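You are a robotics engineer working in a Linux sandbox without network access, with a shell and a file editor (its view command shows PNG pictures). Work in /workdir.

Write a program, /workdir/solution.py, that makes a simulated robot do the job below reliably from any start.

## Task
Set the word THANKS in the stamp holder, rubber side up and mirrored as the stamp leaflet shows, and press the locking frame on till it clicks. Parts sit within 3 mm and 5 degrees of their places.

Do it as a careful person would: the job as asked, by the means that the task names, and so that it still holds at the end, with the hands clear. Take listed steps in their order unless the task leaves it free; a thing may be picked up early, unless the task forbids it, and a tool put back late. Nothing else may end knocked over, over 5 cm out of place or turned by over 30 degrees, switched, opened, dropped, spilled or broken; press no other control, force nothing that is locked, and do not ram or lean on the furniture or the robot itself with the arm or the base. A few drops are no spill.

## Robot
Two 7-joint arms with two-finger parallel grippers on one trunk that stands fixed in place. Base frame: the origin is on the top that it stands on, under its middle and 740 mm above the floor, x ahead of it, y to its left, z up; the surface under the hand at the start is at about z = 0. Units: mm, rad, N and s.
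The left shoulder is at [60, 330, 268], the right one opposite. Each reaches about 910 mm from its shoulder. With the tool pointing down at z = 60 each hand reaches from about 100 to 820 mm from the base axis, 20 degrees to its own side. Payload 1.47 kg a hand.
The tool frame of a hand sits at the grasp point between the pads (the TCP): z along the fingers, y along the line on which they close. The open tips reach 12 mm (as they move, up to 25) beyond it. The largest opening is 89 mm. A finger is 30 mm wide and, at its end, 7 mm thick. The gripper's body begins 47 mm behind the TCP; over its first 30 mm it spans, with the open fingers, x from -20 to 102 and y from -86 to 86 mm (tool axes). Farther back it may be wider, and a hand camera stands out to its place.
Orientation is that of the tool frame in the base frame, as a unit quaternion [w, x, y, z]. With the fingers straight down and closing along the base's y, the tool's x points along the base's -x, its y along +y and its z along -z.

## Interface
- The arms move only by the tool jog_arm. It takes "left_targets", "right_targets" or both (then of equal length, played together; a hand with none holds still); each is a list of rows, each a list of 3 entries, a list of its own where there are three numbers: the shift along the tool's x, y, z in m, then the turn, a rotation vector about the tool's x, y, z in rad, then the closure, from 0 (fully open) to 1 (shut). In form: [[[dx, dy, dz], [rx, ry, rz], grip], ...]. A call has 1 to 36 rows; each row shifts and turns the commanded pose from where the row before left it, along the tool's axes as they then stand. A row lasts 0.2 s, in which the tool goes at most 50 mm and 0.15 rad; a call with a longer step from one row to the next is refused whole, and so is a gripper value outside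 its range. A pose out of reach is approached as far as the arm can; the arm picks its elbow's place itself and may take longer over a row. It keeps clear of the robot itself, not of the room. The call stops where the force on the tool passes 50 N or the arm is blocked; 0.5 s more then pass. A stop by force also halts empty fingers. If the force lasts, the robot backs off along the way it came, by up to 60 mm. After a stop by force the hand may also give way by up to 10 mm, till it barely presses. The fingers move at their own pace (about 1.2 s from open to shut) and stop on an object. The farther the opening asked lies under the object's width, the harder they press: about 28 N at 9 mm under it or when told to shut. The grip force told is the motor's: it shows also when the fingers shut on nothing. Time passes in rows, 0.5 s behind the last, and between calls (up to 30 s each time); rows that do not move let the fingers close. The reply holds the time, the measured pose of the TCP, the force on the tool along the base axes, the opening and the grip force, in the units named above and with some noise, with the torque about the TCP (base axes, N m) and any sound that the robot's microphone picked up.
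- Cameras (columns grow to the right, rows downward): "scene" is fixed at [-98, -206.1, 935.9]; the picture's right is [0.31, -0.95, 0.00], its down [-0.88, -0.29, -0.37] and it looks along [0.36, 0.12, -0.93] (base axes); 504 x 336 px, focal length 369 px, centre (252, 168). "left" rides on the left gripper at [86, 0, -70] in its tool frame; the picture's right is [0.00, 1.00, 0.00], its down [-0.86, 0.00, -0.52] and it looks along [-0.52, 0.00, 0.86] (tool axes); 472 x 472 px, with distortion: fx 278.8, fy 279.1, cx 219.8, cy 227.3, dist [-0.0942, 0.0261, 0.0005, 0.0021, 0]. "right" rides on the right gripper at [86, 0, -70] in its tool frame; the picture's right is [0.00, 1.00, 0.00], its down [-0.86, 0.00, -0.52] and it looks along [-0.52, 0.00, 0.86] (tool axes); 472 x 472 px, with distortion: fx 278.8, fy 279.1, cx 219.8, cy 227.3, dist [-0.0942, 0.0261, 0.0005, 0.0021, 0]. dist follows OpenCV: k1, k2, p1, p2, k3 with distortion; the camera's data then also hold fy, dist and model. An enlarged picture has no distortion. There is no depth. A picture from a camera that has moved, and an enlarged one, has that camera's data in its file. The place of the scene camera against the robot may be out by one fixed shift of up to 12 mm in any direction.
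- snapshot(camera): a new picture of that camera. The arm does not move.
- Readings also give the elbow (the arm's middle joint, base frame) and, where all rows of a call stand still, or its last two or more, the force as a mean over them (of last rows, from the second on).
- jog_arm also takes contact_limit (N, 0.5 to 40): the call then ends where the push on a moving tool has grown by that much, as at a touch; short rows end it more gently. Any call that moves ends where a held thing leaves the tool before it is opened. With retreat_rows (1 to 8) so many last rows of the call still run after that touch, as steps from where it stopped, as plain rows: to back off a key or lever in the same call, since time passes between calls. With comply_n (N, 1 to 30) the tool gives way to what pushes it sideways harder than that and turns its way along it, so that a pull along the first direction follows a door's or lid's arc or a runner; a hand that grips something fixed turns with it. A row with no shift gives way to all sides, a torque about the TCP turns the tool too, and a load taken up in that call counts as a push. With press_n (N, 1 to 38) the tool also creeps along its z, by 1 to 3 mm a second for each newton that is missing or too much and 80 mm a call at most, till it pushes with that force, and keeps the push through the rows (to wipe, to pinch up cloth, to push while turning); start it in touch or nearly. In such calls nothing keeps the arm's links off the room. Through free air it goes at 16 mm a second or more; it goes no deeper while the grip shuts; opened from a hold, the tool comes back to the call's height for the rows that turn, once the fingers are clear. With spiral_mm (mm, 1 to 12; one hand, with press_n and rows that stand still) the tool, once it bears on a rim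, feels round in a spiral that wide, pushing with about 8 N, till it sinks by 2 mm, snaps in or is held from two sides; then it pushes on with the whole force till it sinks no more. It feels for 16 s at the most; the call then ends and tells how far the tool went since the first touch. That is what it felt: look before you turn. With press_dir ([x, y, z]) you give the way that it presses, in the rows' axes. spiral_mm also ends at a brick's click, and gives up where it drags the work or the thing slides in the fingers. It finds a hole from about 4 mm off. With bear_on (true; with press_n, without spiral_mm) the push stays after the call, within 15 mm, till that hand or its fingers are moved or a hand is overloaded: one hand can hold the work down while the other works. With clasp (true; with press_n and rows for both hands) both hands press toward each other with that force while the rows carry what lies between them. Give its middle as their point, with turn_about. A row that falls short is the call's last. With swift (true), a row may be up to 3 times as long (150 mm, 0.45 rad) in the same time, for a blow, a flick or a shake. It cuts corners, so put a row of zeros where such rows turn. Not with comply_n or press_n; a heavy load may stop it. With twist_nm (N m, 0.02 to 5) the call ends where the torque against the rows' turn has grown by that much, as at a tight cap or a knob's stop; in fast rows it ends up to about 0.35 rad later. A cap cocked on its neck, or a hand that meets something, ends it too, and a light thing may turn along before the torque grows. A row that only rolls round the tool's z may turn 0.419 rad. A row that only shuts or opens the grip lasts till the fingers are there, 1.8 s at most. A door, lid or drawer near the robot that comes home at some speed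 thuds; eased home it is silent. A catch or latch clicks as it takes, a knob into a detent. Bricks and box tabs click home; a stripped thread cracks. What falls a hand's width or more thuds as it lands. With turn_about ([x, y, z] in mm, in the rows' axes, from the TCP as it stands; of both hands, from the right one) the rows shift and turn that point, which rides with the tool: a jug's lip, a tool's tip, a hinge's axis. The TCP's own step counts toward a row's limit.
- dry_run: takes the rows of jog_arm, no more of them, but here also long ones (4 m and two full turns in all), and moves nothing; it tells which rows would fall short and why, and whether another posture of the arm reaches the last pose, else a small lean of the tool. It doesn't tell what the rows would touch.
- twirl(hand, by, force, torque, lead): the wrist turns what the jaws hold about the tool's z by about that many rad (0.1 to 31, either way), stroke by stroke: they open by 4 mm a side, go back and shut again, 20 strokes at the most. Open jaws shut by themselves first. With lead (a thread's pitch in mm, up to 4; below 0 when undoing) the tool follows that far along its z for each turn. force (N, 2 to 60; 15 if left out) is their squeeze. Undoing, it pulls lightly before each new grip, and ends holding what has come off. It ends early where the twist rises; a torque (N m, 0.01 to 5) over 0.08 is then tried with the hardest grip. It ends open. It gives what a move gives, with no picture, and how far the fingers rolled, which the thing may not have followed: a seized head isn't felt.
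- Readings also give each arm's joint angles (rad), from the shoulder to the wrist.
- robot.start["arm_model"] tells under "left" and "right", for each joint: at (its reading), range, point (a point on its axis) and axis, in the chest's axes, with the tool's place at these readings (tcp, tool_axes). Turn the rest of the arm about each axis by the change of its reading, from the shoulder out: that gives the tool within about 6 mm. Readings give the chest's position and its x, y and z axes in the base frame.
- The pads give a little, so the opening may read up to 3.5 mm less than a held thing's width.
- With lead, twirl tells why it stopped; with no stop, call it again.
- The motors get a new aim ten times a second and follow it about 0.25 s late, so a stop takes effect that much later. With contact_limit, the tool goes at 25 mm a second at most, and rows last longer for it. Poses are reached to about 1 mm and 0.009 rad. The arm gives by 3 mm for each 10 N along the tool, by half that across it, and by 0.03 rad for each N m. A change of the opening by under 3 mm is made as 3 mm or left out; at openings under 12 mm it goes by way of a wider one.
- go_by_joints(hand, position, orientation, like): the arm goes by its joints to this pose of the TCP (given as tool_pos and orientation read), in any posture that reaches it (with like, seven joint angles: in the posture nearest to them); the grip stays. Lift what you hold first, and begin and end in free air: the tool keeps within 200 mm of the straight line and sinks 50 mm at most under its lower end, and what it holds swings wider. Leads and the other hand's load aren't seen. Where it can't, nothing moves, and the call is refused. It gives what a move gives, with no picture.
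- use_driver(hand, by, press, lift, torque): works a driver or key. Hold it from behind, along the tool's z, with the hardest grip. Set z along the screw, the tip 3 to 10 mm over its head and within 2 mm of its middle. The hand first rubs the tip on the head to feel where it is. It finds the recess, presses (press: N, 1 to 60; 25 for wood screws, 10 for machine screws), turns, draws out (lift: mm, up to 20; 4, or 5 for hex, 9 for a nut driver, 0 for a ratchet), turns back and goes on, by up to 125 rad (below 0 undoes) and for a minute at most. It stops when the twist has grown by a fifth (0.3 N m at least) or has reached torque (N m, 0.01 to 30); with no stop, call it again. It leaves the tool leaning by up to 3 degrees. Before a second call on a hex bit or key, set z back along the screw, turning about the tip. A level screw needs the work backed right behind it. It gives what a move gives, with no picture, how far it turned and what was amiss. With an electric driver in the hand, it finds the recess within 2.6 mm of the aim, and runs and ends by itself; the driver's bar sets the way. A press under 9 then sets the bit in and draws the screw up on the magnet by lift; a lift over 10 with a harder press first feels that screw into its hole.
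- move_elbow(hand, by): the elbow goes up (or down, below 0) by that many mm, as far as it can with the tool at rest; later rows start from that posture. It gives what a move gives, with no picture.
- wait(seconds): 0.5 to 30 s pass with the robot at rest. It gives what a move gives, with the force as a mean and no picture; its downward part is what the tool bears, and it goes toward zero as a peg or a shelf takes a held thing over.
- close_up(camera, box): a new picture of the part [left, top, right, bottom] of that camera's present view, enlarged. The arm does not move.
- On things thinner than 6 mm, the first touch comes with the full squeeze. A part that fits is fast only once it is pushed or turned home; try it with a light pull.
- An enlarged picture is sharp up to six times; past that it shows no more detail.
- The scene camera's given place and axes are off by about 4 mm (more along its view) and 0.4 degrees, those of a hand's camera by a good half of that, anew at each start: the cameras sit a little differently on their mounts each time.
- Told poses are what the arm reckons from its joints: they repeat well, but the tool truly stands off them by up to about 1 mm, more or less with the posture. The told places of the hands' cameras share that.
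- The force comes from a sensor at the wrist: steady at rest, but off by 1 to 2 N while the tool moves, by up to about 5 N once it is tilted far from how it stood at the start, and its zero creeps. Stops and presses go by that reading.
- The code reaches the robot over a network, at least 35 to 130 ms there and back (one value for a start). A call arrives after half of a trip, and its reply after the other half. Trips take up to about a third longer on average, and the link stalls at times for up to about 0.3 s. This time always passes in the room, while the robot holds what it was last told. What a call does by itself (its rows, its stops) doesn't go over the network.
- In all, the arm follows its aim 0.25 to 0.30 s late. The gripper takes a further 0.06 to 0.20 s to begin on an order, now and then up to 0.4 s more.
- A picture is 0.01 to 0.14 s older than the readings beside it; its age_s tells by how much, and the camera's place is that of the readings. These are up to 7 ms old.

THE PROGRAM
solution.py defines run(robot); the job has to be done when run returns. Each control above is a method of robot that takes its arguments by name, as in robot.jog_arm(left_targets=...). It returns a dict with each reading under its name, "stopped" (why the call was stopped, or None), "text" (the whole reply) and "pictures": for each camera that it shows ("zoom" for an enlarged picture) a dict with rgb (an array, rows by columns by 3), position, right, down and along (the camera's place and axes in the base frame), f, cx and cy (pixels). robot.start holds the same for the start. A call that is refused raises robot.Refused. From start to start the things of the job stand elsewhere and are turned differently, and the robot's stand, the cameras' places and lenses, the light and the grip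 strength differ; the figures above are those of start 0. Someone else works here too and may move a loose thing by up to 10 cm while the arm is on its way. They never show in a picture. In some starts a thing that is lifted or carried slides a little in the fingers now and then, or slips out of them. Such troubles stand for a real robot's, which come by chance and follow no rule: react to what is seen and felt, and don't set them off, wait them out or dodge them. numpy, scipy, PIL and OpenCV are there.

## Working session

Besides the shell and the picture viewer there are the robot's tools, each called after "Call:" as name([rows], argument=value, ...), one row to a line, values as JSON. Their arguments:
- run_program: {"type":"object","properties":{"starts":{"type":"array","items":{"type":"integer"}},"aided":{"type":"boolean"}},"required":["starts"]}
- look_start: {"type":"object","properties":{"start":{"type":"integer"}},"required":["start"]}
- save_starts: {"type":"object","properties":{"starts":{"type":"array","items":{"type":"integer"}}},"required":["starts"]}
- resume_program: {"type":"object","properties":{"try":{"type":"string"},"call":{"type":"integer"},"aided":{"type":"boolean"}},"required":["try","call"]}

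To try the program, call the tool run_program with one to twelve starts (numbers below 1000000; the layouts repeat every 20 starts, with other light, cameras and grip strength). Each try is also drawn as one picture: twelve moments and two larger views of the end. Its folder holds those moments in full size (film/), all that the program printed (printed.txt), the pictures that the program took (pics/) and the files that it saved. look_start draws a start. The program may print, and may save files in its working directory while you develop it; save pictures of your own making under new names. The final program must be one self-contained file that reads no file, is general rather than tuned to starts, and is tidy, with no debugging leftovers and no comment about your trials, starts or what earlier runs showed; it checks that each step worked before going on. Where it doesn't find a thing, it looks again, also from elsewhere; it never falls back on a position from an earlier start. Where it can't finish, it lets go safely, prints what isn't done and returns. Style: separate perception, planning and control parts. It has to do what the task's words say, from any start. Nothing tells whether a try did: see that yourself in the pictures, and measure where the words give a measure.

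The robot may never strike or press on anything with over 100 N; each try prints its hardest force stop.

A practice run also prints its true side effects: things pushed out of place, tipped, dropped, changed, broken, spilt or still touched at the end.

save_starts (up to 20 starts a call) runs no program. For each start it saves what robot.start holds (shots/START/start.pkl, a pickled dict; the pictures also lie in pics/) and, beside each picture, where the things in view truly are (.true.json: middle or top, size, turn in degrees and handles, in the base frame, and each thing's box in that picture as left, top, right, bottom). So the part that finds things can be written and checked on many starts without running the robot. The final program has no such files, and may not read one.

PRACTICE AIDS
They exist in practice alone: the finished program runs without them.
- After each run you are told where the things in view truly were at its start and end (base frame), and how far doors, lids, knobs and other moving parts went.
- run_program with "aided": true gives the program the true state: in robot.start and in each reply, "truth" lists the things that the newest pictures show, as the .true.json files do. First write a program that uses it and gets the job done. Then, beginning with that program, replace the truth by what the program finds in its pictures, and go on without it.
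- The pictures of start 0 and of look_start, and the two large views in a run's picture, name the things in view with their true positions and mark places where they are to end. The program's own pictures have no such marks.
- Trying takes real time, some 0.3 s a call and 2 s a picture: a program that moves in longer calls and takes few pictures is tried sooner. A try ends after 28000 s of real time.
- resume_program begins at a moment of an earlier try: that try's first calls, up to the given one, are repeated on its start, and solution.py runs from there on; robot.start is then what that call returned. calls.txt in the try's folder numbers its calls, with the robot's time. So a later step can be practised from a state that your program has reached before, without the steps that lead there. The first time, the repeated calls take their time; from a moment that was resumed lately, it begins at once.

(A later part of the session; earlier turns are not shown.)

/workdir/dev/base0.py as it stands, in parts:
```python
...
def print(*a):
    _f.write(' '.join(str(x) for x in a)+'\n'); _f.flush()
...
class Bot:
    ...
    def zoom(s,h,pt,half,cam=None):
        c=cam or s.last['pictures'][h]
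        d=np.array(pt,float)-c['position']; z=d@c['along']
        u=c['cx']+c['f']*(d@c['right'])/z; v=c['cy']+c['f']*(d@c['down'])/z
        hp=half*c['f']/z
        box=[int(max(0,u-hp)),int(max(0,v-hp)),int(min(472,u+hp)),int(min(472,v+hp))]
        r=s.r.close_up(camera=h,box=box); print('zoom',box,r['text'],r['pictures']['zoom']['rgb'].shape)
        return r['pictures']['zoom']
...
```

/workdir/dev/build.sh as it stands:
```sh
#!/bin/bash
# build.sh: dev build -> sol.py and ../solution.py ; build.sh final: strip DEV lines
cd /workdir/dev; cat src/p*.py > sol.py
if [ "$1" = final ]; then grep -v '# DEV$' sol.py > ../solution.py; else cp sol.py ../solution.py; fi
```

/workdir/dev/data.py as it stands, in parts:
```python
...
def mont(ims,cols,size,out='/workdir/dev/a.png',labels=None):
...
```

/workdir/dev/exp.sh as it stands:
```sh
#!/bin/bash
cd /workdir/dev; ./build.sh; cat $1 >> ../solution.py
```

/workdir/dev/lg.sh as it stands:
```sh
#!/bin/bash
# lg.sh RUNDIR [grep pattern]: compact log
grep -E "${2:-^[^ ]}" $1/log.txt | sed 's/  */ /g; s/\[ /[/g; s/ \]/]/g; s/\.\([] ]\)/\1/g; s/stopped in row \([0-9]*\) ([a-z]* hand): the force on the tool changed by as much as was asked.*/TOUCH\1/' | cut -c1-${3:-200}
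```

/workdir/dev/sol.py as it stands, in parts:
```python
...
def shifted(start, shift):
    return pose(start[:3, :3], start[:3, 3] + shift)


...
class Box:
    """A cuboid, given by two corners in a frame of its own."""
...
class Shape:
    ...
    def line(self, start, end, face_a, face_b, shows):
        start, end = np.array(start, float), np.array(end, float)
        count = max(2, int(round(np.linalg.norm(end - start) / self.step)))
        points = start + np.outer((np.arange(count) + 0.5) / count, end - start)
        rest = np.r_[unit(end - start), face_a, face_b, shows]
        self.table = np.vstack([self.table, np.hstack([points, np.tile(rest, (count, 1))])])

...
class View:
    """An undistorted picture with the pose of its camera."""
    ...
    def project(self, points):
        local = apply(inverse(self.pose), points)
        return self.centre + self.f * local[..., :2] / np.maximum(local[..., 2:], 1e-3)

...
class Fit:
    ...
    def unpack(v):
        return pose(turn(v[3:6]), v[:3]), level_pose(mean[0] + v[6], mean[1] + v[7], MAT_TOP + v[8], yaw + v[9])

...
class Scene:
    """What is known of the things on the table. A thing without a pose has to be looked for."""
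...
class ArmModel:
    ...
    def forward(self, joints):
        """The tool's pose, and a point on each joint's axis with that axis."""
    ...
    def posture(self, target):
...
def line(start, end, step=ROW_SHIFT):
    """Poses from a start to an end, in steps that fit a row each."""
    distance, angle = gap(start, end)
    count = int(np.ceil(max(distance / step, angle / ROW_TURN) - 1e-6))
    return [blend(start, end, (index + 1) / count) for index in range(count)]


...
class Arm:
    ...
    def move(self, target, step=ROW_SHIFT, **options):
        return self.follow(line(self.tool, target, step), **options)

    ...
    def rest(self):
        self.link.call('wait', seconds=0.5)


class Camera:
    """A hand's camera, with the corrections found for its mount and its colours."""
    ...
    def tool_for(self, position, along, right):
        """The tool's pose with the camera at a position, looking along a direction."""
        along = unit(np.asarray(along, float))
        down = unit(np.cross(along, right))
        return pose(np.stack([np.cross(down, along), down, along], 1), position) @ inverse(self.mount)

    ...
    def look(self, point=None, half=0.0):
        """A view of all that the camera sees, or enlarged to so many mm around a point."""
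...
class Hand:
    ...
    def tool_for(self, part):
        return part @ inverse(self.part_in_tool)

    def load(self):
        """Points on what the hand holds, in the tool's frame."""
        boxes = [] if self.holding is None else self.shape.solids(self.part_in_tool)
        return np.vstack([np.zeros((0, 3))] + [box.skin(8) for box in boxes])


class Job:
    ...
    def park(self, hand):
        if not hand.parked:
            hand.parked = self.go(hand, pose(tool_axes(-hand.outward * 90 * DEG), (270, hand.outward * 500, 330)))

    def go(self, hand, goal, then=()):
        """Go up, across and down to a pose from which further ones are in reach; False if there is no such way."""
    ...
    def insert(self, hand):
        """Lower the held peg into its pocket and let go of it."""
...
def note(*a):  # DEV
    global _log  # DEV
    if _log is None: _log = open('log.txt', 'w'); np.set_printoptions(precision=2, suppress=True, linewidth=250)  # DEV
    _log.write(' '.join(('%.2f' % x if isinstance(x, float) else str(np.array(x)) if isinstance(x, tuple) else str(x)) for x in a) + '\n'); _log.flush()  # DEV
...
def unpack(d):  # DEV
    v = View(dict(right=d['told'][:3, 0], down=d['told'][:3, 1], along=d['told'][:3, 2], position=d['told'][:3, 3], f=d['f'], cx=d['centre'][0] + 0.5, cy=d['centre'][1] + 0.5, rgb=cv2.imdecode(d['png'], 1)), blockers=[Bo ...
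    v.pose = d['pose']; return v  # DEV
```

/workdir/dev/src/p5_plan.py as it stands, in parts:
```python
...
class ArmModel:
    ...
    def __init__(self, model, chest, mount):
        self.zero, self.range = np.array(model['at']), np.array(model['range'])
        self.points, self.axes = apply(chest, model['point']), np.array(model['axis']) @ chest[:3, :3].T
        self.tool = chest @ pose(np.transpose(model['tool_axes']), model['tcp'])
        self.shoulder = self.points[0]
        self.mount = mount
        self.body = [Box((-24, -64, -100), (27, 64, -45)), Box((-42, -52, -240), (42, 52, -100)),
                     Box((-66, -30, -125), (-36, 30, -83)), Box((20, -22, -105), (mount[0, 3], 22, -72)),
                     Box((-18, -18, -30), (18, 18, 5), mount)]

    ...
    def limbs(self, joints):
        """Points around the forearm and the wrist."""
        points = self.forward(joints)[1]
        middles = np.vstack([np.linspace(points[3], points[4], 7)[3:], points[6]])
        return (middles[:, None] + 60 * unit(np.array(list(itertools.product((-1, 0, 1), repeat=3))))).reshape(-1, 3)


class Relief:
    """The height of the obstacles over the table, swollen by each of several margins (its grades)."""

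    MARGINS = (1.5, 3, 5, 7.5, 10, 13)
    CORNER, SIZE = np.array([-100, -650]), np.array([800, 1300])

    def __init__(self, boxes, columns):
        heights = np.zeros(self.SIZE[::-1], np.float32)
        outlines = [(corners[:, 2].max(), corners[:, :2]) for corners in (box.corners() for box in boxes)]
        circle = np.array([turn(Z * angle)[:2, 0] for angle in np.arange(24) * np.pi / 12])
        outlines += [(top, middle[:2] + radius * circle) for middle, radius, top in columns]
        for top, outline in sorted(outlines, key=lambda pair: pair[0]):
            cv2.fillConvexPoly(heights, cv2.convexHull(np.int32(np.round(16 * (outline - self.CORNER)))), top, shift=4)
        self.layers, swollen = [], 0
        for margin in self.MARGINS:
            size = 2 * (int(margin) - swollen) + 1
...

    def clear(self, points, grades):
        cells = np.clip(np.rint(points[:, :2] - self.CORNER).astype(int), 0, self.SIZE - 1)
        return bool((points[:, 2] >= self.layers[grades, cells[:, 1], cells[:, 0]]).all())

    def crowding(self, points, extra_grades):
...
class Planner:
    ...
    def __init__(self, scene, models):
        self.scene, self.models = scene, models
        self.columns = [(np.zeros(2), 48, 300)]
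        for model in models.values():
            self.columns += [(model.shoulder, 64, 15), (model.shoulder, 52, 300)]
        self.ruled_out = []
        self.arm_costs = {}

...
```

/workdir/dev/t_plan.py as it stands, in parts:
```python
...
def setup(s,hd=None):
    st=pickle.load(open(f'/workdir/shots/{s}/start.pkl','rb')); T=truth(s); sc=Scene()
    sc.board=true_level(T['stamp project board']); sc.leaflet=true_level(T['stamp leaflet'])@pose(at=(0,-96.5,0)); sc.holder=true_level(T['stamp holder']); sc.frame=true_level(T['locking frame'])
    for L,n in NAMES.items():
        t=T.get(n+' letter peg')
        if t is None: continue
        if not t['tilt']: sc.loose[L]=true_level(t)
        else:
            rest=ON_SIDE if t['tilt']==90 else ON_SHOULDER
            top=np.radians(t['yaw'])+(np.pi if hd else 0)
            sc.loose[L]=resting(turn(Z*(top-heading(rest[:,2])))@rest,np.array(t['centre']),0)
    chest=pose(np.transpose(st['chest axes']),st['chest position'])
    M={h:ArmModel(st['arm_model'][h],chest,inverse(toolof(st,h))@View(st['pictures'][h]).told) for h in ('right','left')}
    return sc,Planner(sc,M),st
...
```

View /workdir/dev/a.png

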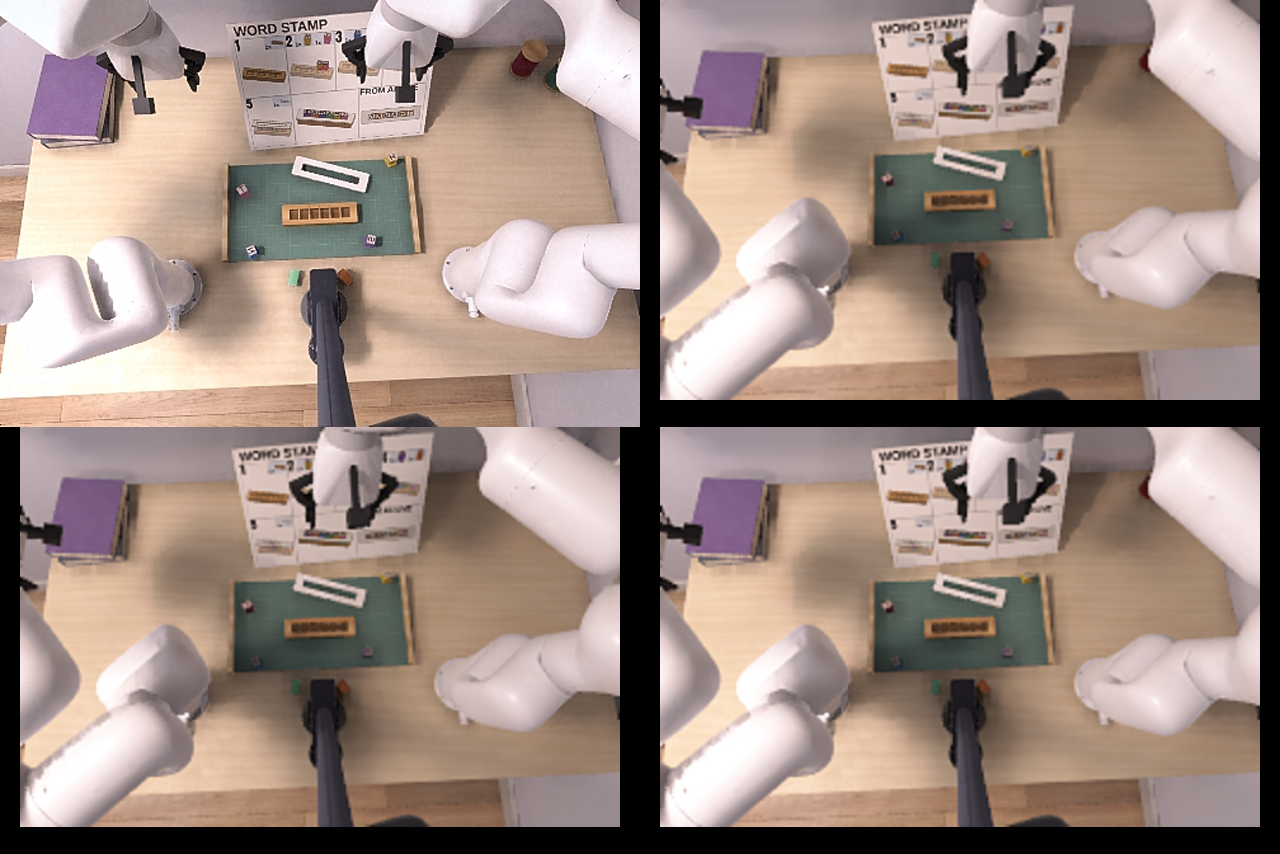

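```bash
cd /workdir/dev; cat > e1.py <<'E'


def run(robot):
    job = Job(robot)
    h = job.worker; arm = h.arm
    for side, hand in job.hands.items():
        a = hand.arm
        a.move(shifted(a.tool, (-90, 0, 0)))
    left = job.hands['left']; job.park(left)
    for pos, along in (((130,-120,480),(1,0.15,-0.35)), ((130,-20,480),(1,0,-0.35)), ((130,60,330),(1,0,0.0)), ((150,-150,330),(1,0,0.0))):
        t = h.camera.tool_for(pos, along, Y)
        note(t[:3,3], t[:3,2], h.model.posture(t))
        if job.go(h, t):
            arm.rest(); h.camera.look()
E
./exp.sh e1.py; python - <<'E'
from t_plan import *
sc,P,st=setup(7); m=P.models['right']
from types import SimpleNamespace as NS
cam=NS(mount=m.mount)
for pos, along in (((130,-120,480),(1,0.15,-0.35)), ((130,-20,480),(1,0,-0.35)), ((130,60,330),(1,0,0.0)), ((150,-150,330),(1,0,0.0))):
  for r in (Y,-Y):
    t=Camera.tool_for(cam,pos,along,r); q=m.posture(t); print(t[:3,3],t[:3,2],q, None if q is None else m.forward(q)[1][[4,6]].ravel())
E
```

```text
[ 239.3 -105.6  480.3] [ 0.6  0.1 -0.8] [ 1.4 -0.9 -0.   2.2 -0.7  1.6 -1.9] [  75.4 -208.5  651.3  145.  -123.6  595.3]
[ 215.2 -105.2  411.7] [1.  0.1 0.2] [ 2.2 -0.8 -0.   2.9 -1.5  2.1  2.1] [ -23.7 -202.1  396.    69.8 -123.2  380.5]
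[240.2 -20.2 479.9] [ 0.6 -0.  -0.8] [ 1.5 -0.5 -0.   2.  -0.7  1.6 -1.7] [ 75.9 -95.7 664.3 144.8 -20.2 595.4]
[216.2 -19.8 411.3] [1.  0.  0.2] [ 1.9 -0.3 -0.   2.6 -1.5  2.   2.2] [-34.9 -80.  406.2  69.6 -19.8 380.6]
[234.1  59.8 366.3] [ 0.9 -0.  -0.5] [ 1.6 -0.3 -0.   2.2 -1.   1.4 -1.2] [ 36.2 -11.6 516.1 105.8  59.8 443.8]
[234.1  60.2 293.7] [0.9 0.  0.5] [ 1.8  0.4 -0.   2.3 -1.6  2.1  2.7] [-12.7  27.5 224.9 105.8  60.2 216.2]
[ 254.1 -150.2  366.3] [ 0.9 -0.  -0.5] [ 1.7 -1.1  0.   2.7 -1.   1.6 -1.5] [  47.2 -225.7  501.1  125.8 -150.2  443.8]
[ 254.1 -149.8  293.7] [0.9 0.  0.5] [ 1.9  0.  -0.   3.  -1.3  2.1  3. ] [   3.9 -160.9  230.5  125.8 -149.8  216.2]
```

```bash
cd /workdir/dev; sed -i 's/self.columns = \[(np.zeros(2), 48, 300)\]/self.columns = [(np.zeros(2), 48, 1000)]/' src/p5_plan.py; cat > e1.py <<'E'


def run(robot):
    job = Job(robot)
    h = job.worker; arm = h.arm
    for side, hand in job.hands.items():
        a = hand.arm
        a.move(shifted(a.tool, (-70, 0, -20)))
    for pos, along in (((150,-170,480),(1,0.15,-0.35)), ((170,-200,330),(1,0.2,0.0)), ((170,-120,330),(1,0,0.0))):
        t = h.camera.tool_for(pos, along, Y)
        note(t[:3,3], t[:3,2], h.model.posture(t))
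        if job.go(h, t):
            arm.rest(); h.camera.look()
E
./exp.sh e1.py
```

```text
(no output)
```

Call:
run_program(starts=[7,6], aided=true)

```text
start 7: the program ran to its end; ended at 11 s after 14 calls; force stops 0; side effects: none; picture: runs/019_start7/film.png
truly, at the start (base frame, mm): pink letter peg middle [270.0, 173.0, 28.0], turned -62.0 degrees; yellow letter peg middle [333.0, -173.0, 28.0], turned 109.0 degrees; green letter peg middle [70.0, 63.0, 11.0], turned -105.0 degrees; blue letter peg middle [129.0, 152.0, 28.0], turned 24.0 degrees; orange letter peg middle [65.0, -51.0, 11.0], turned 132.0 degrees; purple letter peg middle [142.0, -110.0, 28.0], turned -14.0 degrees; locking frame middle [305.0, -29.0, 18.0], turned -108.0 degrees; stamp leaflet middle [489.0, -46.0, 133.0], turned -87.0 degrees; stamp holder middle [209.0, 0.0, 21.0], turned -90.0 degrees; stamp project board middle [227.0, 0.0, 14.0], turned -90.0 degrees; purple scrapbook album middle [517.0, 575.0, 48.0], turned -95.0 degrees; grey scrapbook album middle [517.0, 575.0, 16.0], turned -87.0 degrees
truly, at the end (base frame, mm): pink letter peg middle [270.0, 173.0, 28.0], turned -62.0 degrees; green letter peg middle [70.0, 63.0, 11.0], turned -105.0 degrees; blue letter peg middle [129.0, 152.0, 28.0], turned 24.0 degrees; orange letter peg middle [65.0, -51.0, 11.0], turned 132.0 degrees; purple letter peg middle [142.0, -110.0, 28.0], turned -14.0 degrees; locking frame middle [305.0, -29.0, 18.0], turned -108.0 degrees; stamp leaflet middle [489.0, -46.0, 133.0], turned -87.0 degrees; stamp holder middle [209.0, 0.0, 21.0], turned -90.0 degrees; stamp project board middle [227.0, 0.0, 14.0], turned -90.0 degrees; purple scrapbook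 album middle [517.0, 575.0, 48.0], turned -95.0 degrees

start 6: the program ran to its end; ended at 11 s after 14 calls; force stops 0; side effects: none; picture: runs/019_start6/film.png
truly, at the start (base frame, mm): pink letter peg middle [221.0, -118.0, 28.0], turned -93.0 degrees; yellow letter peg middle [370.0, -144.0, 28.0], turned 161.0 degrees; green letter peg middle [292.0, -156.0, 28.0], turned 135.0 degrees; blue letter peg middle [233.0, -12.0, 28.0], turned 19.0 degrees; orange letter peg middle [251.0, 191.0, 28.0], turned -32.0 degrees; purple letter peg middle [244.0, 58.0, 28.0], turned 138.0 degrees; locking frame middle [395.0, 0.0, 18.0], turned -88.0 degrees; stamp leaflet middle [590.0, 9.0, 133.0], turned -88.0 degrees; stamp holder middle [309.0, 0.0, 21.0], turned -90.0 degrees; stamp project board middle [327.0, 0.0, 14.0], turned -90.0 degrees
truly, at the end (base frame, mm): pink letter peg middle [221.0, -118.0, 28.0], turned -93.0 degrees; yellow letter peg middle [370.0, -144.0, 28.0], turned 161.0 degrees; green letter peg middle [292.0, -156.0, 28.0], turned 135.0 degrees; blue letter peg middle [233.0, -12.0, 28.0], turned 19.0 degrees; orange letter peg middle [251.0, 191.0, 28.0], turned -32.0 degrees; purple letter peg middle [244.0, 58.0, 28.0], turned 138.0 degrees; locking frame middle [395.0, 0.0, 18.0], turned -88.0 degrees; stamp holder middle [309.0, 0.0, 21.0], turned -90.0 degrees; stamp project board middle [327.0, 0.0, 14.0], turned -90.0 degrees; stamp leaflet middle [590.0, 9.0, 133.0], turned -88.0 degrees
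```

```bash
cd /workdir/dev; ./lg.sh ../runs/019_start7 . 200; python - <<'E'
from data import *
fs=sorted(glob.glob('/workdir/runs/019_start7/pics/*zoom.png'))+sorted(glob.glob('/workdir/runs/019_start6/pics/*zoom.png'))
mont([cv2.imread(f)[::-1,::-1,::-1] for f in fs],3,472)
E
```

```text
 jog r 3 {} [299.6 -127.8 312.7] q [1.07 -0.6 -0.28 2.31 -0.16 1.41 -2.28] F [0.1, 0.4, -0.1] op 88.80 None 
 jog l 3 {} [312.1 261.8 287.4] q [1.1 -0.95 -0.55 2.48 -0.44 1.54 -2.37] F [0.1, 0.1, -0.1] op 88.80 None 
[259.28 -155.58 480.25] [0.63 0.12 -0.77] [1.26 -1.02 0 2.29 -0.6 1.51 -2.08]
 swing r [258.8 -155.6 480.7] q [1.24 -1.03 0.01 2.29 -0.59 1.5 -2.09] [-0.02 -0 0 0 0.01 -0.01 -0.01] None 
[272.08 -179.76 366.34] [0.84 0.17 -0.52] [1.36 -1.51 0.01 2.91 -0.94 1.32 -1.93]
 swing r [272 -180 366.5] q [1.34 -1.51 0.02 2.92 -0.92 1.3 -1.94] [-0.02 -0.01 0.01 0.01 0.02 -0.02 -0.02] None 
[274.07 -120.17 366.34] [0.86 -0 -0.52] [1.52 -0.99 0 2.7 -1.04 1.45 -1.47]
 swing r [274 -120.2 366.4] q [1.47 -0.99 0.03 2.71 -1.02 1.42 -1.49] [-0.05 -0 0.03 0 0.02 -0.03 -0.02] None 
```

View /workdir/dev/a.png

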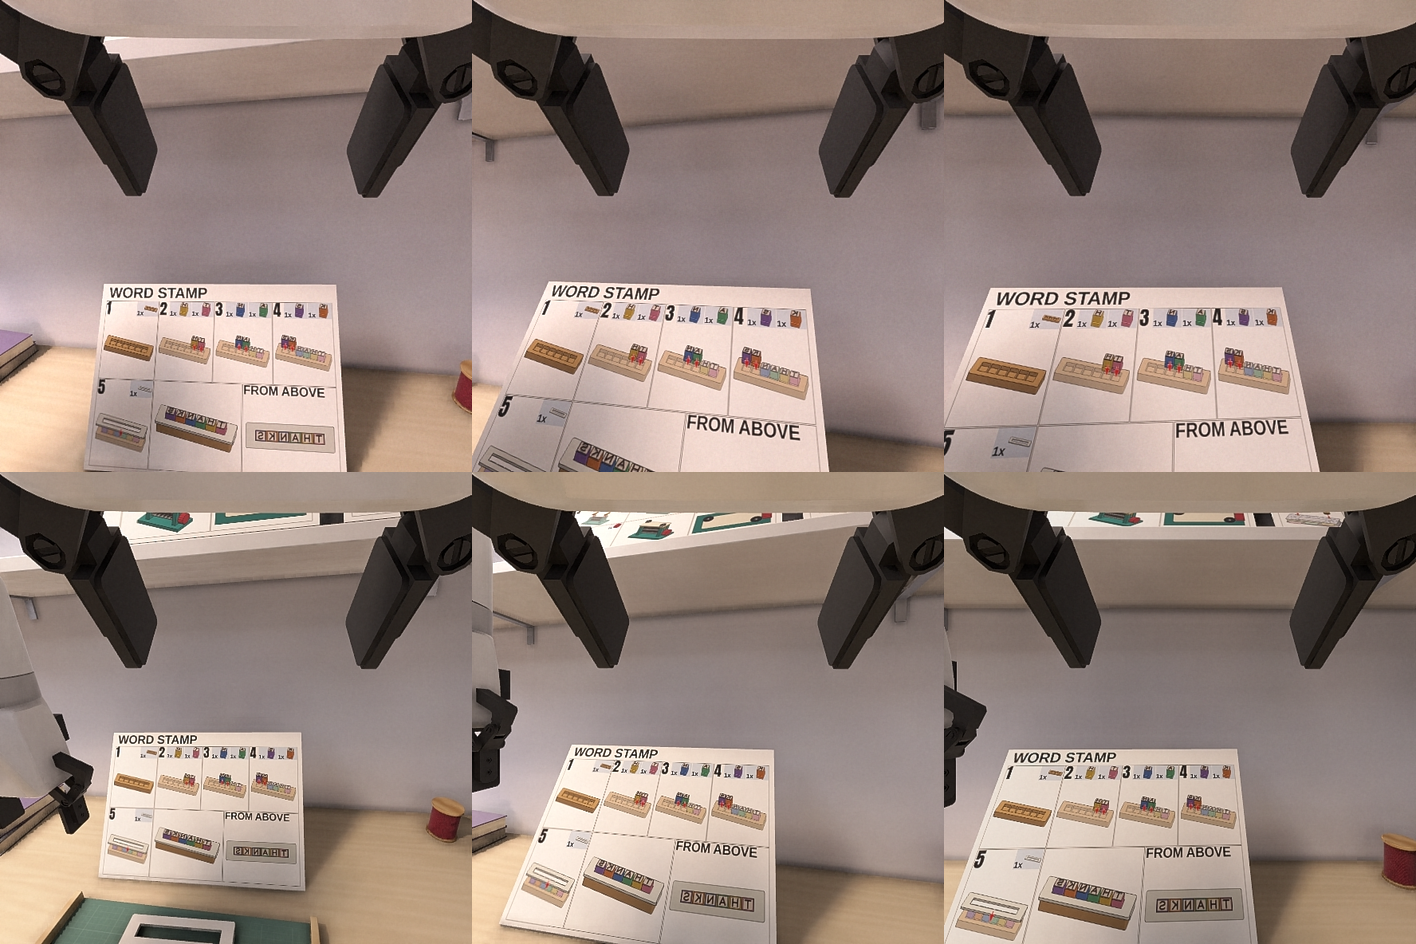

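```bash
cd /workdir/dev
python - <<'E'
from t_plan import *
ims=[]
for s in (1,7,15,11):
    st=pickle.load(open(f'/workdir/shots/{s}/start.pkl','rb')); v=View(st['pictures']['scene'])
    im=cv2.resize(v.rgb.astype('u1'),None,fx=1.4,fy=1.4)
    for y in (-500,-600,-700,-800,500,600,700):
        p=(v.project(np.array([(0,y,0),(600,y,0)]))*1.4).astype(int); cv2.line(im,tuple(p[0].tolist()),tuple(p[1].tolist()),(255,0,0),1); cv2.putText(im,str(y),tuple(p.mean(0).astype(int).tolist()),0,0.4,(0,0,255))
    ims.append(im)
mont(ims,2,700)
for s in range(20):
    st=pickle.load(open(f'/workdir/shots/{s}/start.pkl','rb')); print(s,np.round(st['left_tool_pos']),np.round(st['right_tool_pos']),np.round(st['right_elbow']),np.round(st['left_elbow']))
E
```

```text
0 [379.  99. 329.] [ 379. -266.  311.] [  38. -516.  500.] [ 45. 363. 563.]
1 [409. 494. 260.] [462. -13. 298.] [ 130. -281.  553.] [ 29. 308. 563.]
2 [475. 134. 264.] [ 398. -236.  328.] [  59. -489.  520.] [ 92. 314. 564.]
3 [374. 114. 346.] [ 408. -219.  273.] [  68. -478.  526.] [ 41. 380. 561.]
4 [420. 194. 304.] [ 361. -152.  332.] [  31. -422.  550.] [ 31. 371. 562.]
5 [378. 104. 320.] [ 404. -225.  280.] [  65. -483.  523.] [ 37. 362. 563.]
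6 [442. 137. 285.] [ 403. -228.  325.] [  63. -481.  525.] [ 87. 372. 561.]
7 [382. 261. 307.] [ 370. -127.  333.] [  44. -402.  556.] [ 31. 499. 511.]
8 [372. 122. 330.] [ 404. -226.  331.] [  64. -478.  526.] [ 45. 397. 558.]
9 [382. 261. 344.] [315. -60. 348.] [  17. -364.  561.] [ 69. 529. 489.]
10 [446. 122. 269.] [ 387. -253.  294.] [  47. -508.  506.] [ 80. 336. 565.]
11 [325. 424. 361.] [316.  50. 297.] [  76. -303.  564.] [-22. 194. 520.]
12 [359. 156. 356.] [ 375. -112.  295.] [  47. -384.  560.] [ 32. 424. 549.]
13 [383. 258. 301.] [482. -96. 300.] [ 109. -303.  560.] [ 62. 532. 486.]
14 [401. 231. 281.] [382. -86. 360.] [  50. -352.  565.] [ 10. 400. 553.]
15 [348. 179. 344.] [ 351. -173.  334.] [  24. -443.  541.] [ 21. 447. 539.]
16 [416. 204. 262.] [ 400. -233.  327.] [  60. -484.  523.] [ 28. 373. 561.]
17 [487. 321. 277.] [ 367. -135.  336.] [  40. -407.  555.] [ 77. 443. 543.]
18 [361. 150. 350.] [ 363. -147.  317.] [  36. -422.  550.] [ 35. 420. 551.]
19 [347. 182. 342.] [ 377. -108.  315.] [  40. -371.  562.] [  3. 431. 542.]
```

View /workdir/dev/a.png

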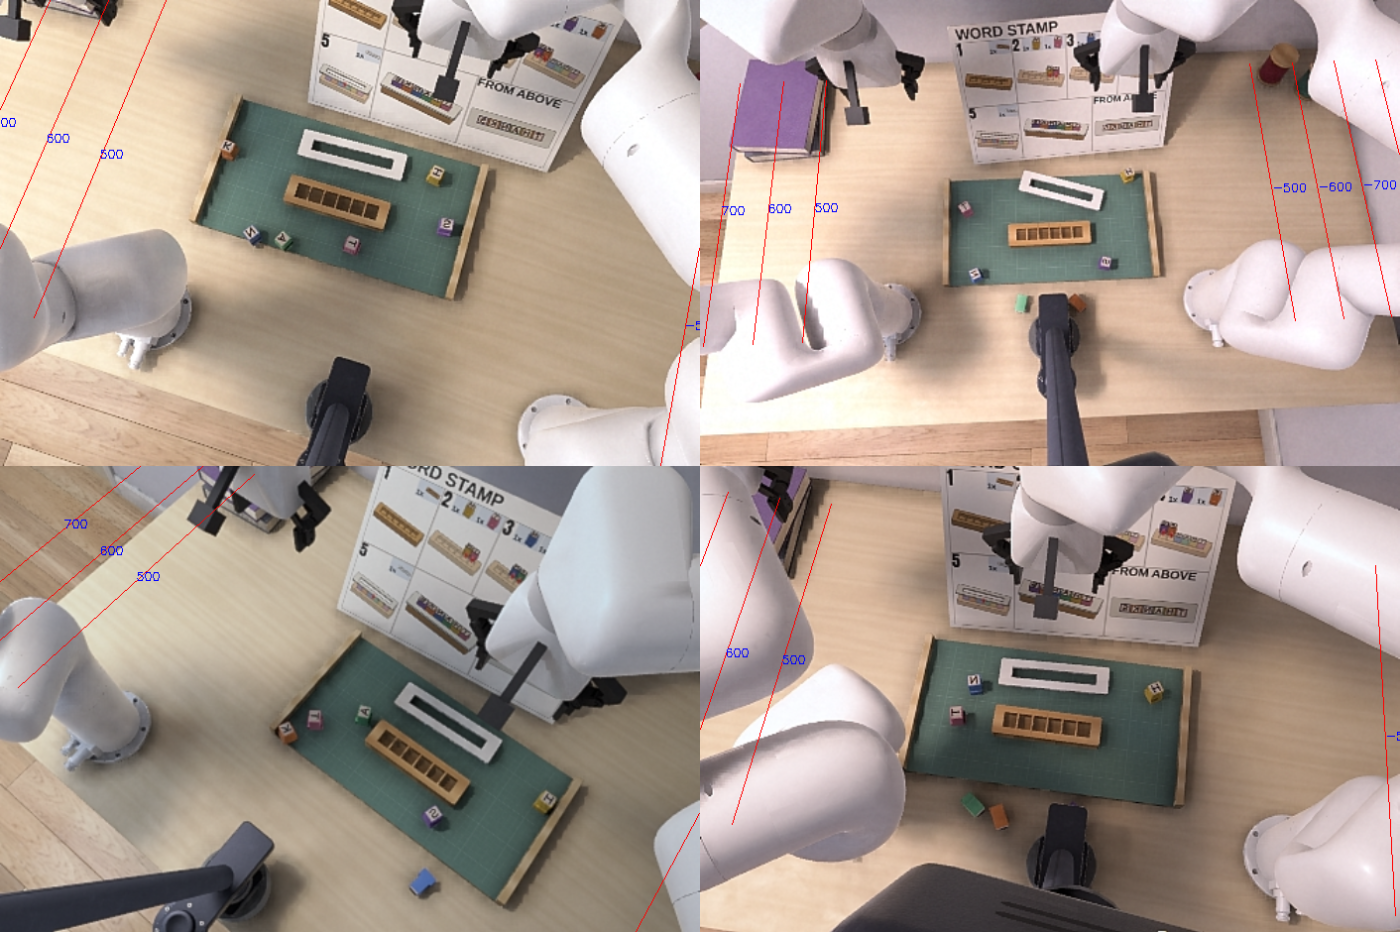

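```bash
cd /workdir/dev; python - <<'E'
p='src/p5_plan.py'; s=open(p).read()
s=s.replace('''    def clear(self, points, grades):
''','''    def clear(self, points, grades):
        if (points[:, 1] < self.WALL).any() or ((points[:, 0] > self.SHELF_FRONT) & (points[:, 2] > self.SHELF_UNDERSIDE)).any():
            return False
''')
s=s.replace('''    """The height of the obstacles over the table, swollen by each of several margins (its grades)."""

''','''    """The height of the obstacles over the table, swollen by each of several margins (its grades).

    The arms also keep away from the wall on the right and from the shelf over the table's far side.
    """

    WALL, SHELF_FRONT, SHELF_UNDERSIDE = -590, 415, 555
''')
s=s.replace("Box((-42, -52, -240), (42, 52, -100))","Box((-42, -52, -290), (42, 52, -100))")
s=s.replace('''        """Points around the forearm and the wrist."""
        points = self.forward(joints)[1]
        middles = np.vstack([np.linspace(points[3], points[4], 7)[3:], points[6]])''','''        """Points around the elbow, the forearm and the wrist."""
        points = self.forward(joints)[1]
        middles = np.vstack([points[2], np.linspace(points[3], points[4], 7), points[6]])''')
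open(p,'w').write(s)
E
./lg.sh ../runs/018_start3 "^(hover|set down|lined|PLUNGE|ONRIM|MISH|room|PRESS|no route|held|holder|survey)" 150 | head -42
```

```text
survey {'T': array([177., 206., 10]), 'H': array([414., -144., 28]), 'A': array([304., -137., 28]), 'N': array([348., 121., 28]), 'K': array([252., -8
MISHAP no grasp was found for the T
survey {'T': array([176., 206., 10]), 'H': array([413., -143., 28]), 'A': array([304., -136., 28]), 'N': array([348., 121., 28]), 'K': array([251., -8
hover T lay right tip [-2.82 -0 34.33] tool z [-0.26 0.22 -0.94] [190.71 195.65 10] [1.41 0] 0.87
held [-0.16 -0.52 0.78] [0.07 0.08 0.03] 0.84 [0.08 0.08 0.11]
set down T False [254.73 113.91 20]
held [0.34 -0.06 -0.28] [0.06 -0.09 -0] 0.86 [0.08 0.08 0.11]
hover T lay right tip [1 0 31.3] tool z [-0 0 -1] [254.96 113.54 20] [0.44 0] 0.92
held [-0.36 -0.49 0.37] [-0.37 0.03 -0.23] 0.99 [0.07 0.07 0.09]
set down T False [221.27 113.91 20]
held [-0.26 1.09 0.04] [0.24 0.24 0.03] 0.98 [0.07 0.07 0.09]
hover T stand right tip [-8.25 0 18.85] tool z [-0.6 -0.22 -0.77] [220.08 113.35 20] [1.32 0] 0.97
held [0.37 -0.38 -0.05] [-0.26 -0.09 -0] 0.83 [0.14 0.06 0.18]
set down T True [238 120 10]
held [-0.34 -0.04 0.65] [0.11 0.16 -0.11] 0.79 [0.14 0.13 0.18]
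hover T insert right tip [1.5 0 16.8] tool z [-0 -0 -1] [238.6 121.11 10] [1.26 0.01] 0.89
held [1.91 -0.45 -2.05] [0.09 -1.07 0.04] 0.79 [0.58 0.04 0.77]
held [-2.38 0.15 5.35] [0.11 4.4 0.03] 0.79 [0.24 0.1 0.32]
holder [309.34 0.07 9.85] [0.01 0.04 -89.94] 1.00 [0.04 0.05 0.17 0 0 0]
room 6.82 1.00
held [0.4 -0 -0.18] [0.05 0.15 0.01] 0.80 [0.22 0.07 0.29]
holder [309.29 0.26 9.85] [0 0.07 -89.95] 0.99 [0.04 0.05 0.13 0 0 0]
lined up 11 [0.28 -0.15 0.27] 0.29
PLUNGE T 0 [0.84 -0.12 8.87]
held [-6.27 0.13 3.16] [-0.04 -4.28 -0.11] 0.89 [1.16 0.12 0.33]
holder [309.39 0.13 9.74] [-0.01 0.08 -89.96] 0.97 [0.04 0.05 0.13 0 0 0]
ONRIM [7.05 -0.09 6.3] [-0.24 -4.28 0.04]
lined up 13 [-0.45 -0.18 -0.27] 0.46
PLUNGE T 1 [0.22 -0.14 6.07]
held [-1.5 -0.07 -0.05] [-0.18 -3.85 -0.05] 0.94 [0.42 0.11 0.33]
holder [309.32 0.31 9.69] [-0.01 0.1 -89.92] 0.88 [0.03 0.05 0.14 0 0 0]
ONRIM [1.9 -0.18 6.17] [0.12 -4.24 0.13]
lined up 9 [0.16 0.08 -0.15] 0.18
PLUNGE T 2 [0.08 -0.3 5.25]
hover H insert right tip [-5.09 -0 24.38] tool z [0.08 0.02 -1] [413.64 -143.32 10] [0.51 0] 0.92
held [-0.27 0.35 -0.68] [-0.12 -0.53 -0.12] 0.73 [0.67 0.05 0.89]
held [0.59 -0.01 0.87] [0.1 0.62 -0.08] 0.91 [0.23 0.04 0.31]
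holder [309.19 0.49 10] [-0.04 0.11 -89.91] 0.95 [0.03 0.06 0.16 0 0 0]
room 3.33 0.92
held [0.07 -0.19 -0.37] [0.1 -0.03 0.06] 0.84 [0.22 0.04 0.29]
holder [309.14 0.31 9.94] [-0.06 0.12 -89.94] 1.00 [0.03 0.06 0.11 0 0 0]
lined up 3 [0.1 0.03 0.44] 0.13
```

View /workdir/runs/018_start3/film.png

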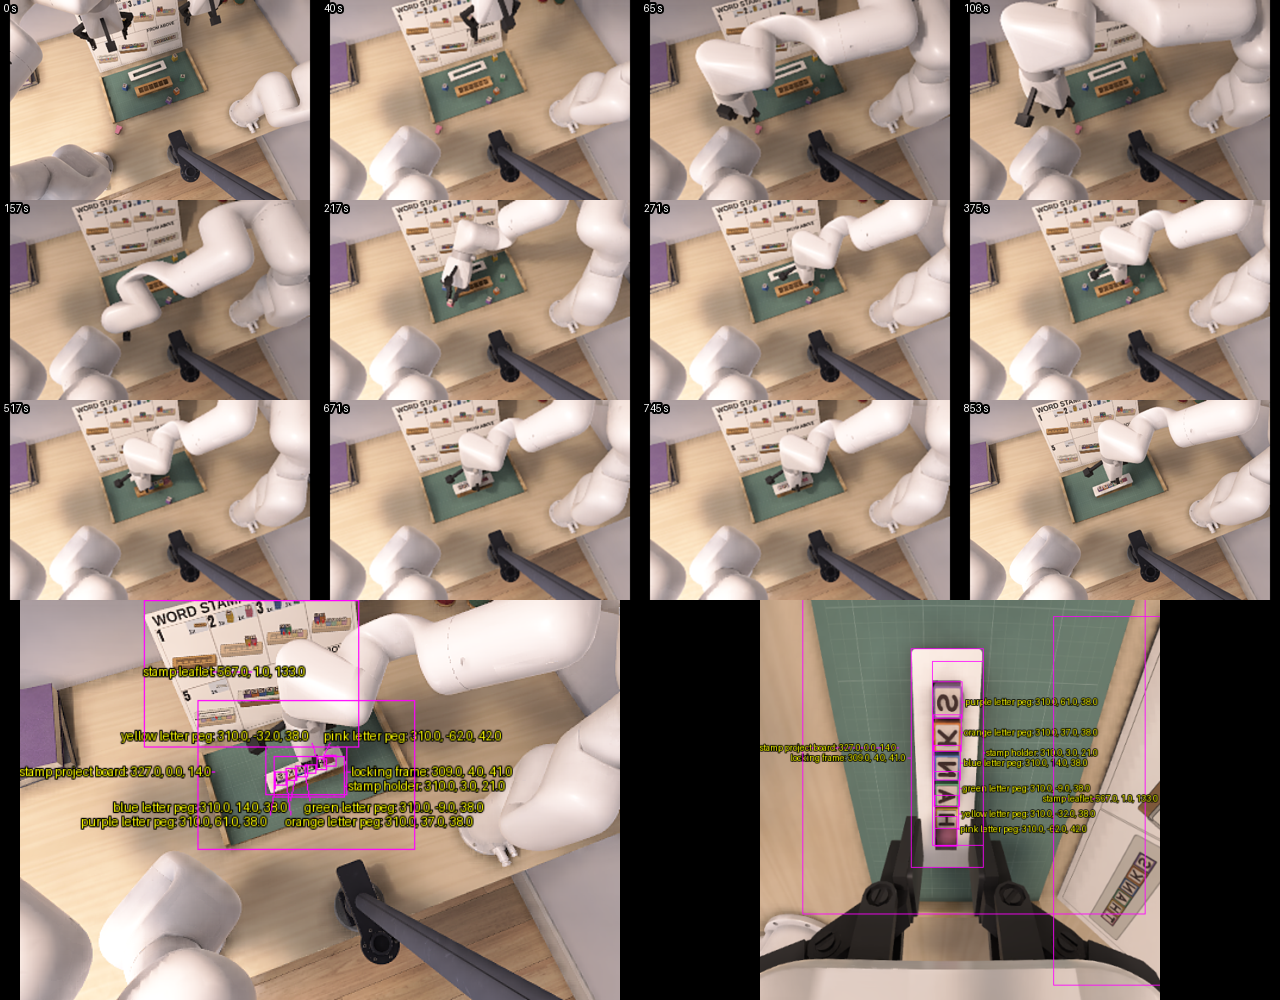

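```bash
cd /workdir/dev; ./lg.sh ../runs/018_start3 . 170 | awk '/^survey/{f++} f==1' | grep -v "^ jog" | head -12; echo; ./lg.sh ../runs/018_start19 "^(hover S|hover K|set down|lined|PLUNGE|ONRIM|MISH|room|PRESS|no route|held|survey)" 110 | awk '/^hover S/{f=1} f' | head -24; echo; ./lg.sh ../runs/018_start2 "^(hover|MISH|PLUNGE|PRESS|TOUCH|set)" 130;  ./lg.sh ../runs/018_start8 "^(hover|MISH|PLUNGE|PRESS|TOUCH|set)" 130
```

```text
survey {'T': array([177., 206., 10]), 'H': array([414., -144., 28]), 'A': array([304., -137., 28]), 'N': array([348., 121., 28]), 'K': array([252., -87., 28]), 'S': array
 declined go_by_joints was refused: it found no way there; nothing moved
 declined go_by_joints was refused: it found no way there; nothing moved
 declined go_by_joints was refused: it found no way there; nothing moved
 swing r [166.2 214.5 280.2] q [1.32 0.27 0.06 1.55 -0.01 1.32 2.09] [-0.05 0 0.06 -0 -0.01 -0 0.01] None 
 dry right hand would fall short: row 1, 2 (row 1: the arm would meet the other arm; short by 185.0 mm and 0.0 rad; no clear posture reaches the last pose from here; it d
 declined go_by_joints was refused: it found no way there; nothing moved
 declined go_by_joints was refused: it found no way there; nothing moved
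 declined go_by_joints was refused: it found no way there; nothing moved
 swing r [166.3 214.4 280.2] q [1.32 0.27 0.06 1.55 -0.01 1.32 2.09] [-0.05 0 0.06 -0 -0.01 -0 0.01] None 
 dry right hand would fall short: row 1, 2 (row 1: the arm would meet the other arm; short by 183.0 mm and 0.0 rad; no clear posture reaches the last pose from here; it d
 declined go_by_joints was refused: it found no way there; nothing moved

hover S insert right tip [5.09 0 24.38] tool z [-0.08 -0.03 -1] [256.91 -164.39 10] [0.4 0] 0.89
held [1.93 0.16 -2.87] [0.16 -1.74 0.01] 0.79 [0.24 0.04 0.31]
held [-0.79 -0.01 -0.36] [-0.1 -0.19 0.07] 0.88 [0.22 0.05 0.28]
room 1.52 0.83
held [-0.17 0.35 0.48] [-0.07 2.07 -0.01] 0.83 [0.56 0.05 0.71]
lined up 3 [-0.08 0 0.85] 0.11
PLUNGE S 0 [0.67 -0.02 14.74]
held [0.3 -0.24 -0.12] [0.03 -0.24 -0.03] 0.83 [0.22 0.05 0.28]
ONRIM [0.53 0.11 14.9] [0.15 0.2 0.28]
lined up 13 [0.54 -0.17 0.97] 0.54
PLUNGE S 1 [0.26 0.21 14.78]
held [-0.21 -0.1 -0.21] [0.04 -0.23 0.02] 0.85 [0.22 0.05 0.28]
ONRIM [0.3 0.48 14.88] [0.03 0.25 -0.05]
lined up 13 [0.32 -0.41 0.85] 0.43
PLUNGE S 2 [0.23 0 14.96]
held [0.03 0.18 -0.18] [0.08 -0.09 0.01] 0.85 [0.5 0.04 0.64]
ONRIM [0.02 -0.31 15.02] [0.03 0.29 -0.36]
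lined up 13 [0.49 -0.16 0.89] 0.50
PLUNGE S 3 [0.18 -0.06 14.59]
held [-0.32 0.1 0.01] [0.11 -0.83 -0.01] 0.85 [0.49 0.05 0.62]
ONRIM [0.34 -0.04 15.02] [0.01 0.77 0.01]
lined up 13 [0.39 -0.63 1.08] 0.63
PLUNGE S 4 [0.15 -0.27 14.82]
held [-0.29 -0.53 -0.34] [0.07 -0.82 -0.04] 0.92 [0.22 0.05 0.28]

hover T insert right tip [1.5 0 16.8] tool z [0 -0 -1] [237.46 131.72 10] [0.75 0] 0.84
MISHAP the fingers shut to 31.9 mm
hover T insert right tip [1.5 0 16.8] tool z [0 -0 -1] [306.35 154.66 10] [0.97 0] 0.88
PLUNGE T 0 [-0.48 0.37 0.23]
hover H insert right tip [-4.5 -0 24.8] tool z [-0 0 -1] [424.06 -135.53 10] [1.06 0] 0.87
PLUNGE H 0 [0.21 -0.13 0.21]
hover A lay right tip [-0 3.32 17.31] tool z [-0.42 0.17 -0.89] [189.72 -146.69 13.49] [0.58 0] 0.92
set down A False [253.27 111.19 23.49]
hover A lay right tip [0 -1.25 16.5] tool z [-0.03 0.02 -1] [251.98 110.26 23.49] [1.59 0] 0.89
set down A False [222.73 128.81 23.49]
hover A stand right tip [-0 5.08 19] tool z [-0.53 0.31 -0.79] [223.89 128.7 23.49] [1.17 0] 0.84
set down A True [238 120 10]
hover A insert right tip [-4.5 -0 24.8] tool z [-0 -0 -1] [237.29 121.13 10] [1.33 0] 0.80
PLUNGE A 0 [-0.69 -0.01 -0.02]
hover N insert right tip [4.5 0 24.8] tool z [0 -0 -1] [239.56 27.46 10] [0.54 0] 0.91
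PLUNGE N 0 [0.29 0.25 0.03]
hover K lay right tip [5 0 31.3] tool z [-0 0 -1] [193.82 -12.9 10] [0.73 0] 0.87
set down K False [220.2 120 20]
hover K stand right tip [-6.66 -0 18.74] tool z [-0.77 0.01 -0.64] [219.58 120.61 20] [0.87 0.01] 0.85
set down K True [238 120 10]
hover K insert right tip [-4.5 -0 24.8] tool z [-0 -0 -1] [235.61 120.76 10] [2.51 0.01] 0.82
PLUNGE K 0 [-0.09 -0.14 0.04]
hover S insert right tip [4.5 0 24.8] tool z [-0 -0 -1] [222.58 -94.44 10] [0.52 0] 0.87
PLUNGE S 0 [0.18 -0.1 0.39]
PLUNGE frame 0 [0.02 0.2 1.11]
TOUCH frame [-0.03 0.41 -1.76]
PRESS 24 [0.87 2.41 -0.16] heard: snap
hover T insert right tip [4.61 0 17.6] tool z [0.02 0.17 -0.98] [217.74 91.77 10] [0.68 0] 0.89
PLUNGE T 0 [0.31 -0.13 8.17]
PLUNGE T 1 [0 0.25 0.67]
hover H insert right tip [4.5 0 24.8] tool z [-0 -0 -1] [348.45 -319.15 -0] [1.72 0] 0.77
PLUNGE H 0 [-0.42 -0.11 0.02]
hover A insert right tip [-4.5 -0 24.8] tool z [-0 -0 -1] [325.02 88.97 10] [0.4 0.02] 0.82
PLUNGE A 0 [-0.3 0.07 3.33]
hover N lay right tip [-1.36 -0 31.27] tool z [-0.14 -0.1 -0.98] [184.68 -74.82 10] [0.68 0] 0.95
set down N False [254.73 65.91 20]
hover N stand right tip [-0.09 0 29.43] tool z [0.4 -0.15 -0.91] [255.17 65.36 20] [0.71 0] 0.93
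set down N True [406 108 10]
hover N insert right tip [4.5 0 24.8] tool z [-0 0 -1] [404.54 112.35 10] [4.58 0] 0.87
PLUNGE N 0 [0.83 -0.18 14.43]
PLUNGE N 1 [0.2 -0.37 14.52]
PLUNGE N 2 [0.02 -0.21 3.43]
hover K lay right tip [-0 1.85 15] tool z [-0.37 -0.05 -0.93] [185.87 -156.27 13.49] [0.85 0] 0.88
set down K False [249.33 58.5 23.49]
hover K lay right tip [-0 -1.13 16.39] tool z [0.03 -0.04 -1] [249.85 57.28 23.49] [1.33 0.01] 0.89
set down K False [220.64 68.94 23.49]
hover K stand right tip [-0 3.35 18] tool z [-0.61 -0.11 -0.79] [221.11 69.81 23.49] [0.99 0] 0.94
MISHAP the right arm was stopped on its way: stopped in row 1 (right hand): the held thing left the tool; the commanded pose is no
hover K stand right tip [-0 3.35 18] tool z [0.61 0.1 -0.79] [306.51 83.49 23.49] [0.56 0.01] 0.99
set down K True [346 96 10]
hover K insert right tip [-4.5 -0 24.8] tool z [-0 0 -1] [346.71 95.92 10] [0.71 0.01] 0.85
PLUNGE K 0 [-0.08 0.16 6.45]
PLUNGE K 1 [-0.05 0.66 6.26]
PLUNGE K 2 [-0.53 0.3 0.14]
hover S insert right tip [4.5 0 24.8] tool z [-0 -0 -1] [249.75 -18.75 10] [0.22 0] 0.83
PLUNGE S 0 [-0.22 -0.06 0.11]
PLUNGE frame 0 [-0.32 0.49 1.11]
TOUCH frame [0.15 0.2 -2.04]
PRESS 24 [0.68 2.3 -0.13] head pan, tilt: [-0.328, 1.112] / heard: snap
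```

```bash
cd /workdir/dev; cat > t_held.py <<'E'
import sys; sys.path.insert(0,'/workdir/dev')
from data import *; from sol import *
np.set_printoptions(precision=2,suppress=True,linewidth=200)
def helds(pattern):
    for f in sorted(glob.glob('/workdir/runs/'+pattern+'/held*.pkl')):
        vs,L,tool,pit,sv,fit=pickle.load(open(f,'rb')); sc=Scene(); vars(sc).update(sv)
        yield f.split('/')[-2][4:]+':'+f[-7:-4],[unpack(v) for v in vs],L,tool,pit,sc,fit
if __name__=='__main__':
    ims=[];lab=[];seen=set()
    for n,vs,L,tool,pit,sc,fit in helds('018_*'):
        k=(n.split(':')[0],L)
        if L!='F' and k not in seen and pit[2,2]<-0.95 and abs(pit[1,1])>0.9 and L in 'TAKN':
            seen.add(k); ims.append(np.clip(vs[0].rgb*1.3,0,255).astype('u1')[50:430,90:380]); lab.append(n)
    mont(ims[:15],5,300,labels=lab)
E
python t_held.py
```

```text
(no output)
```

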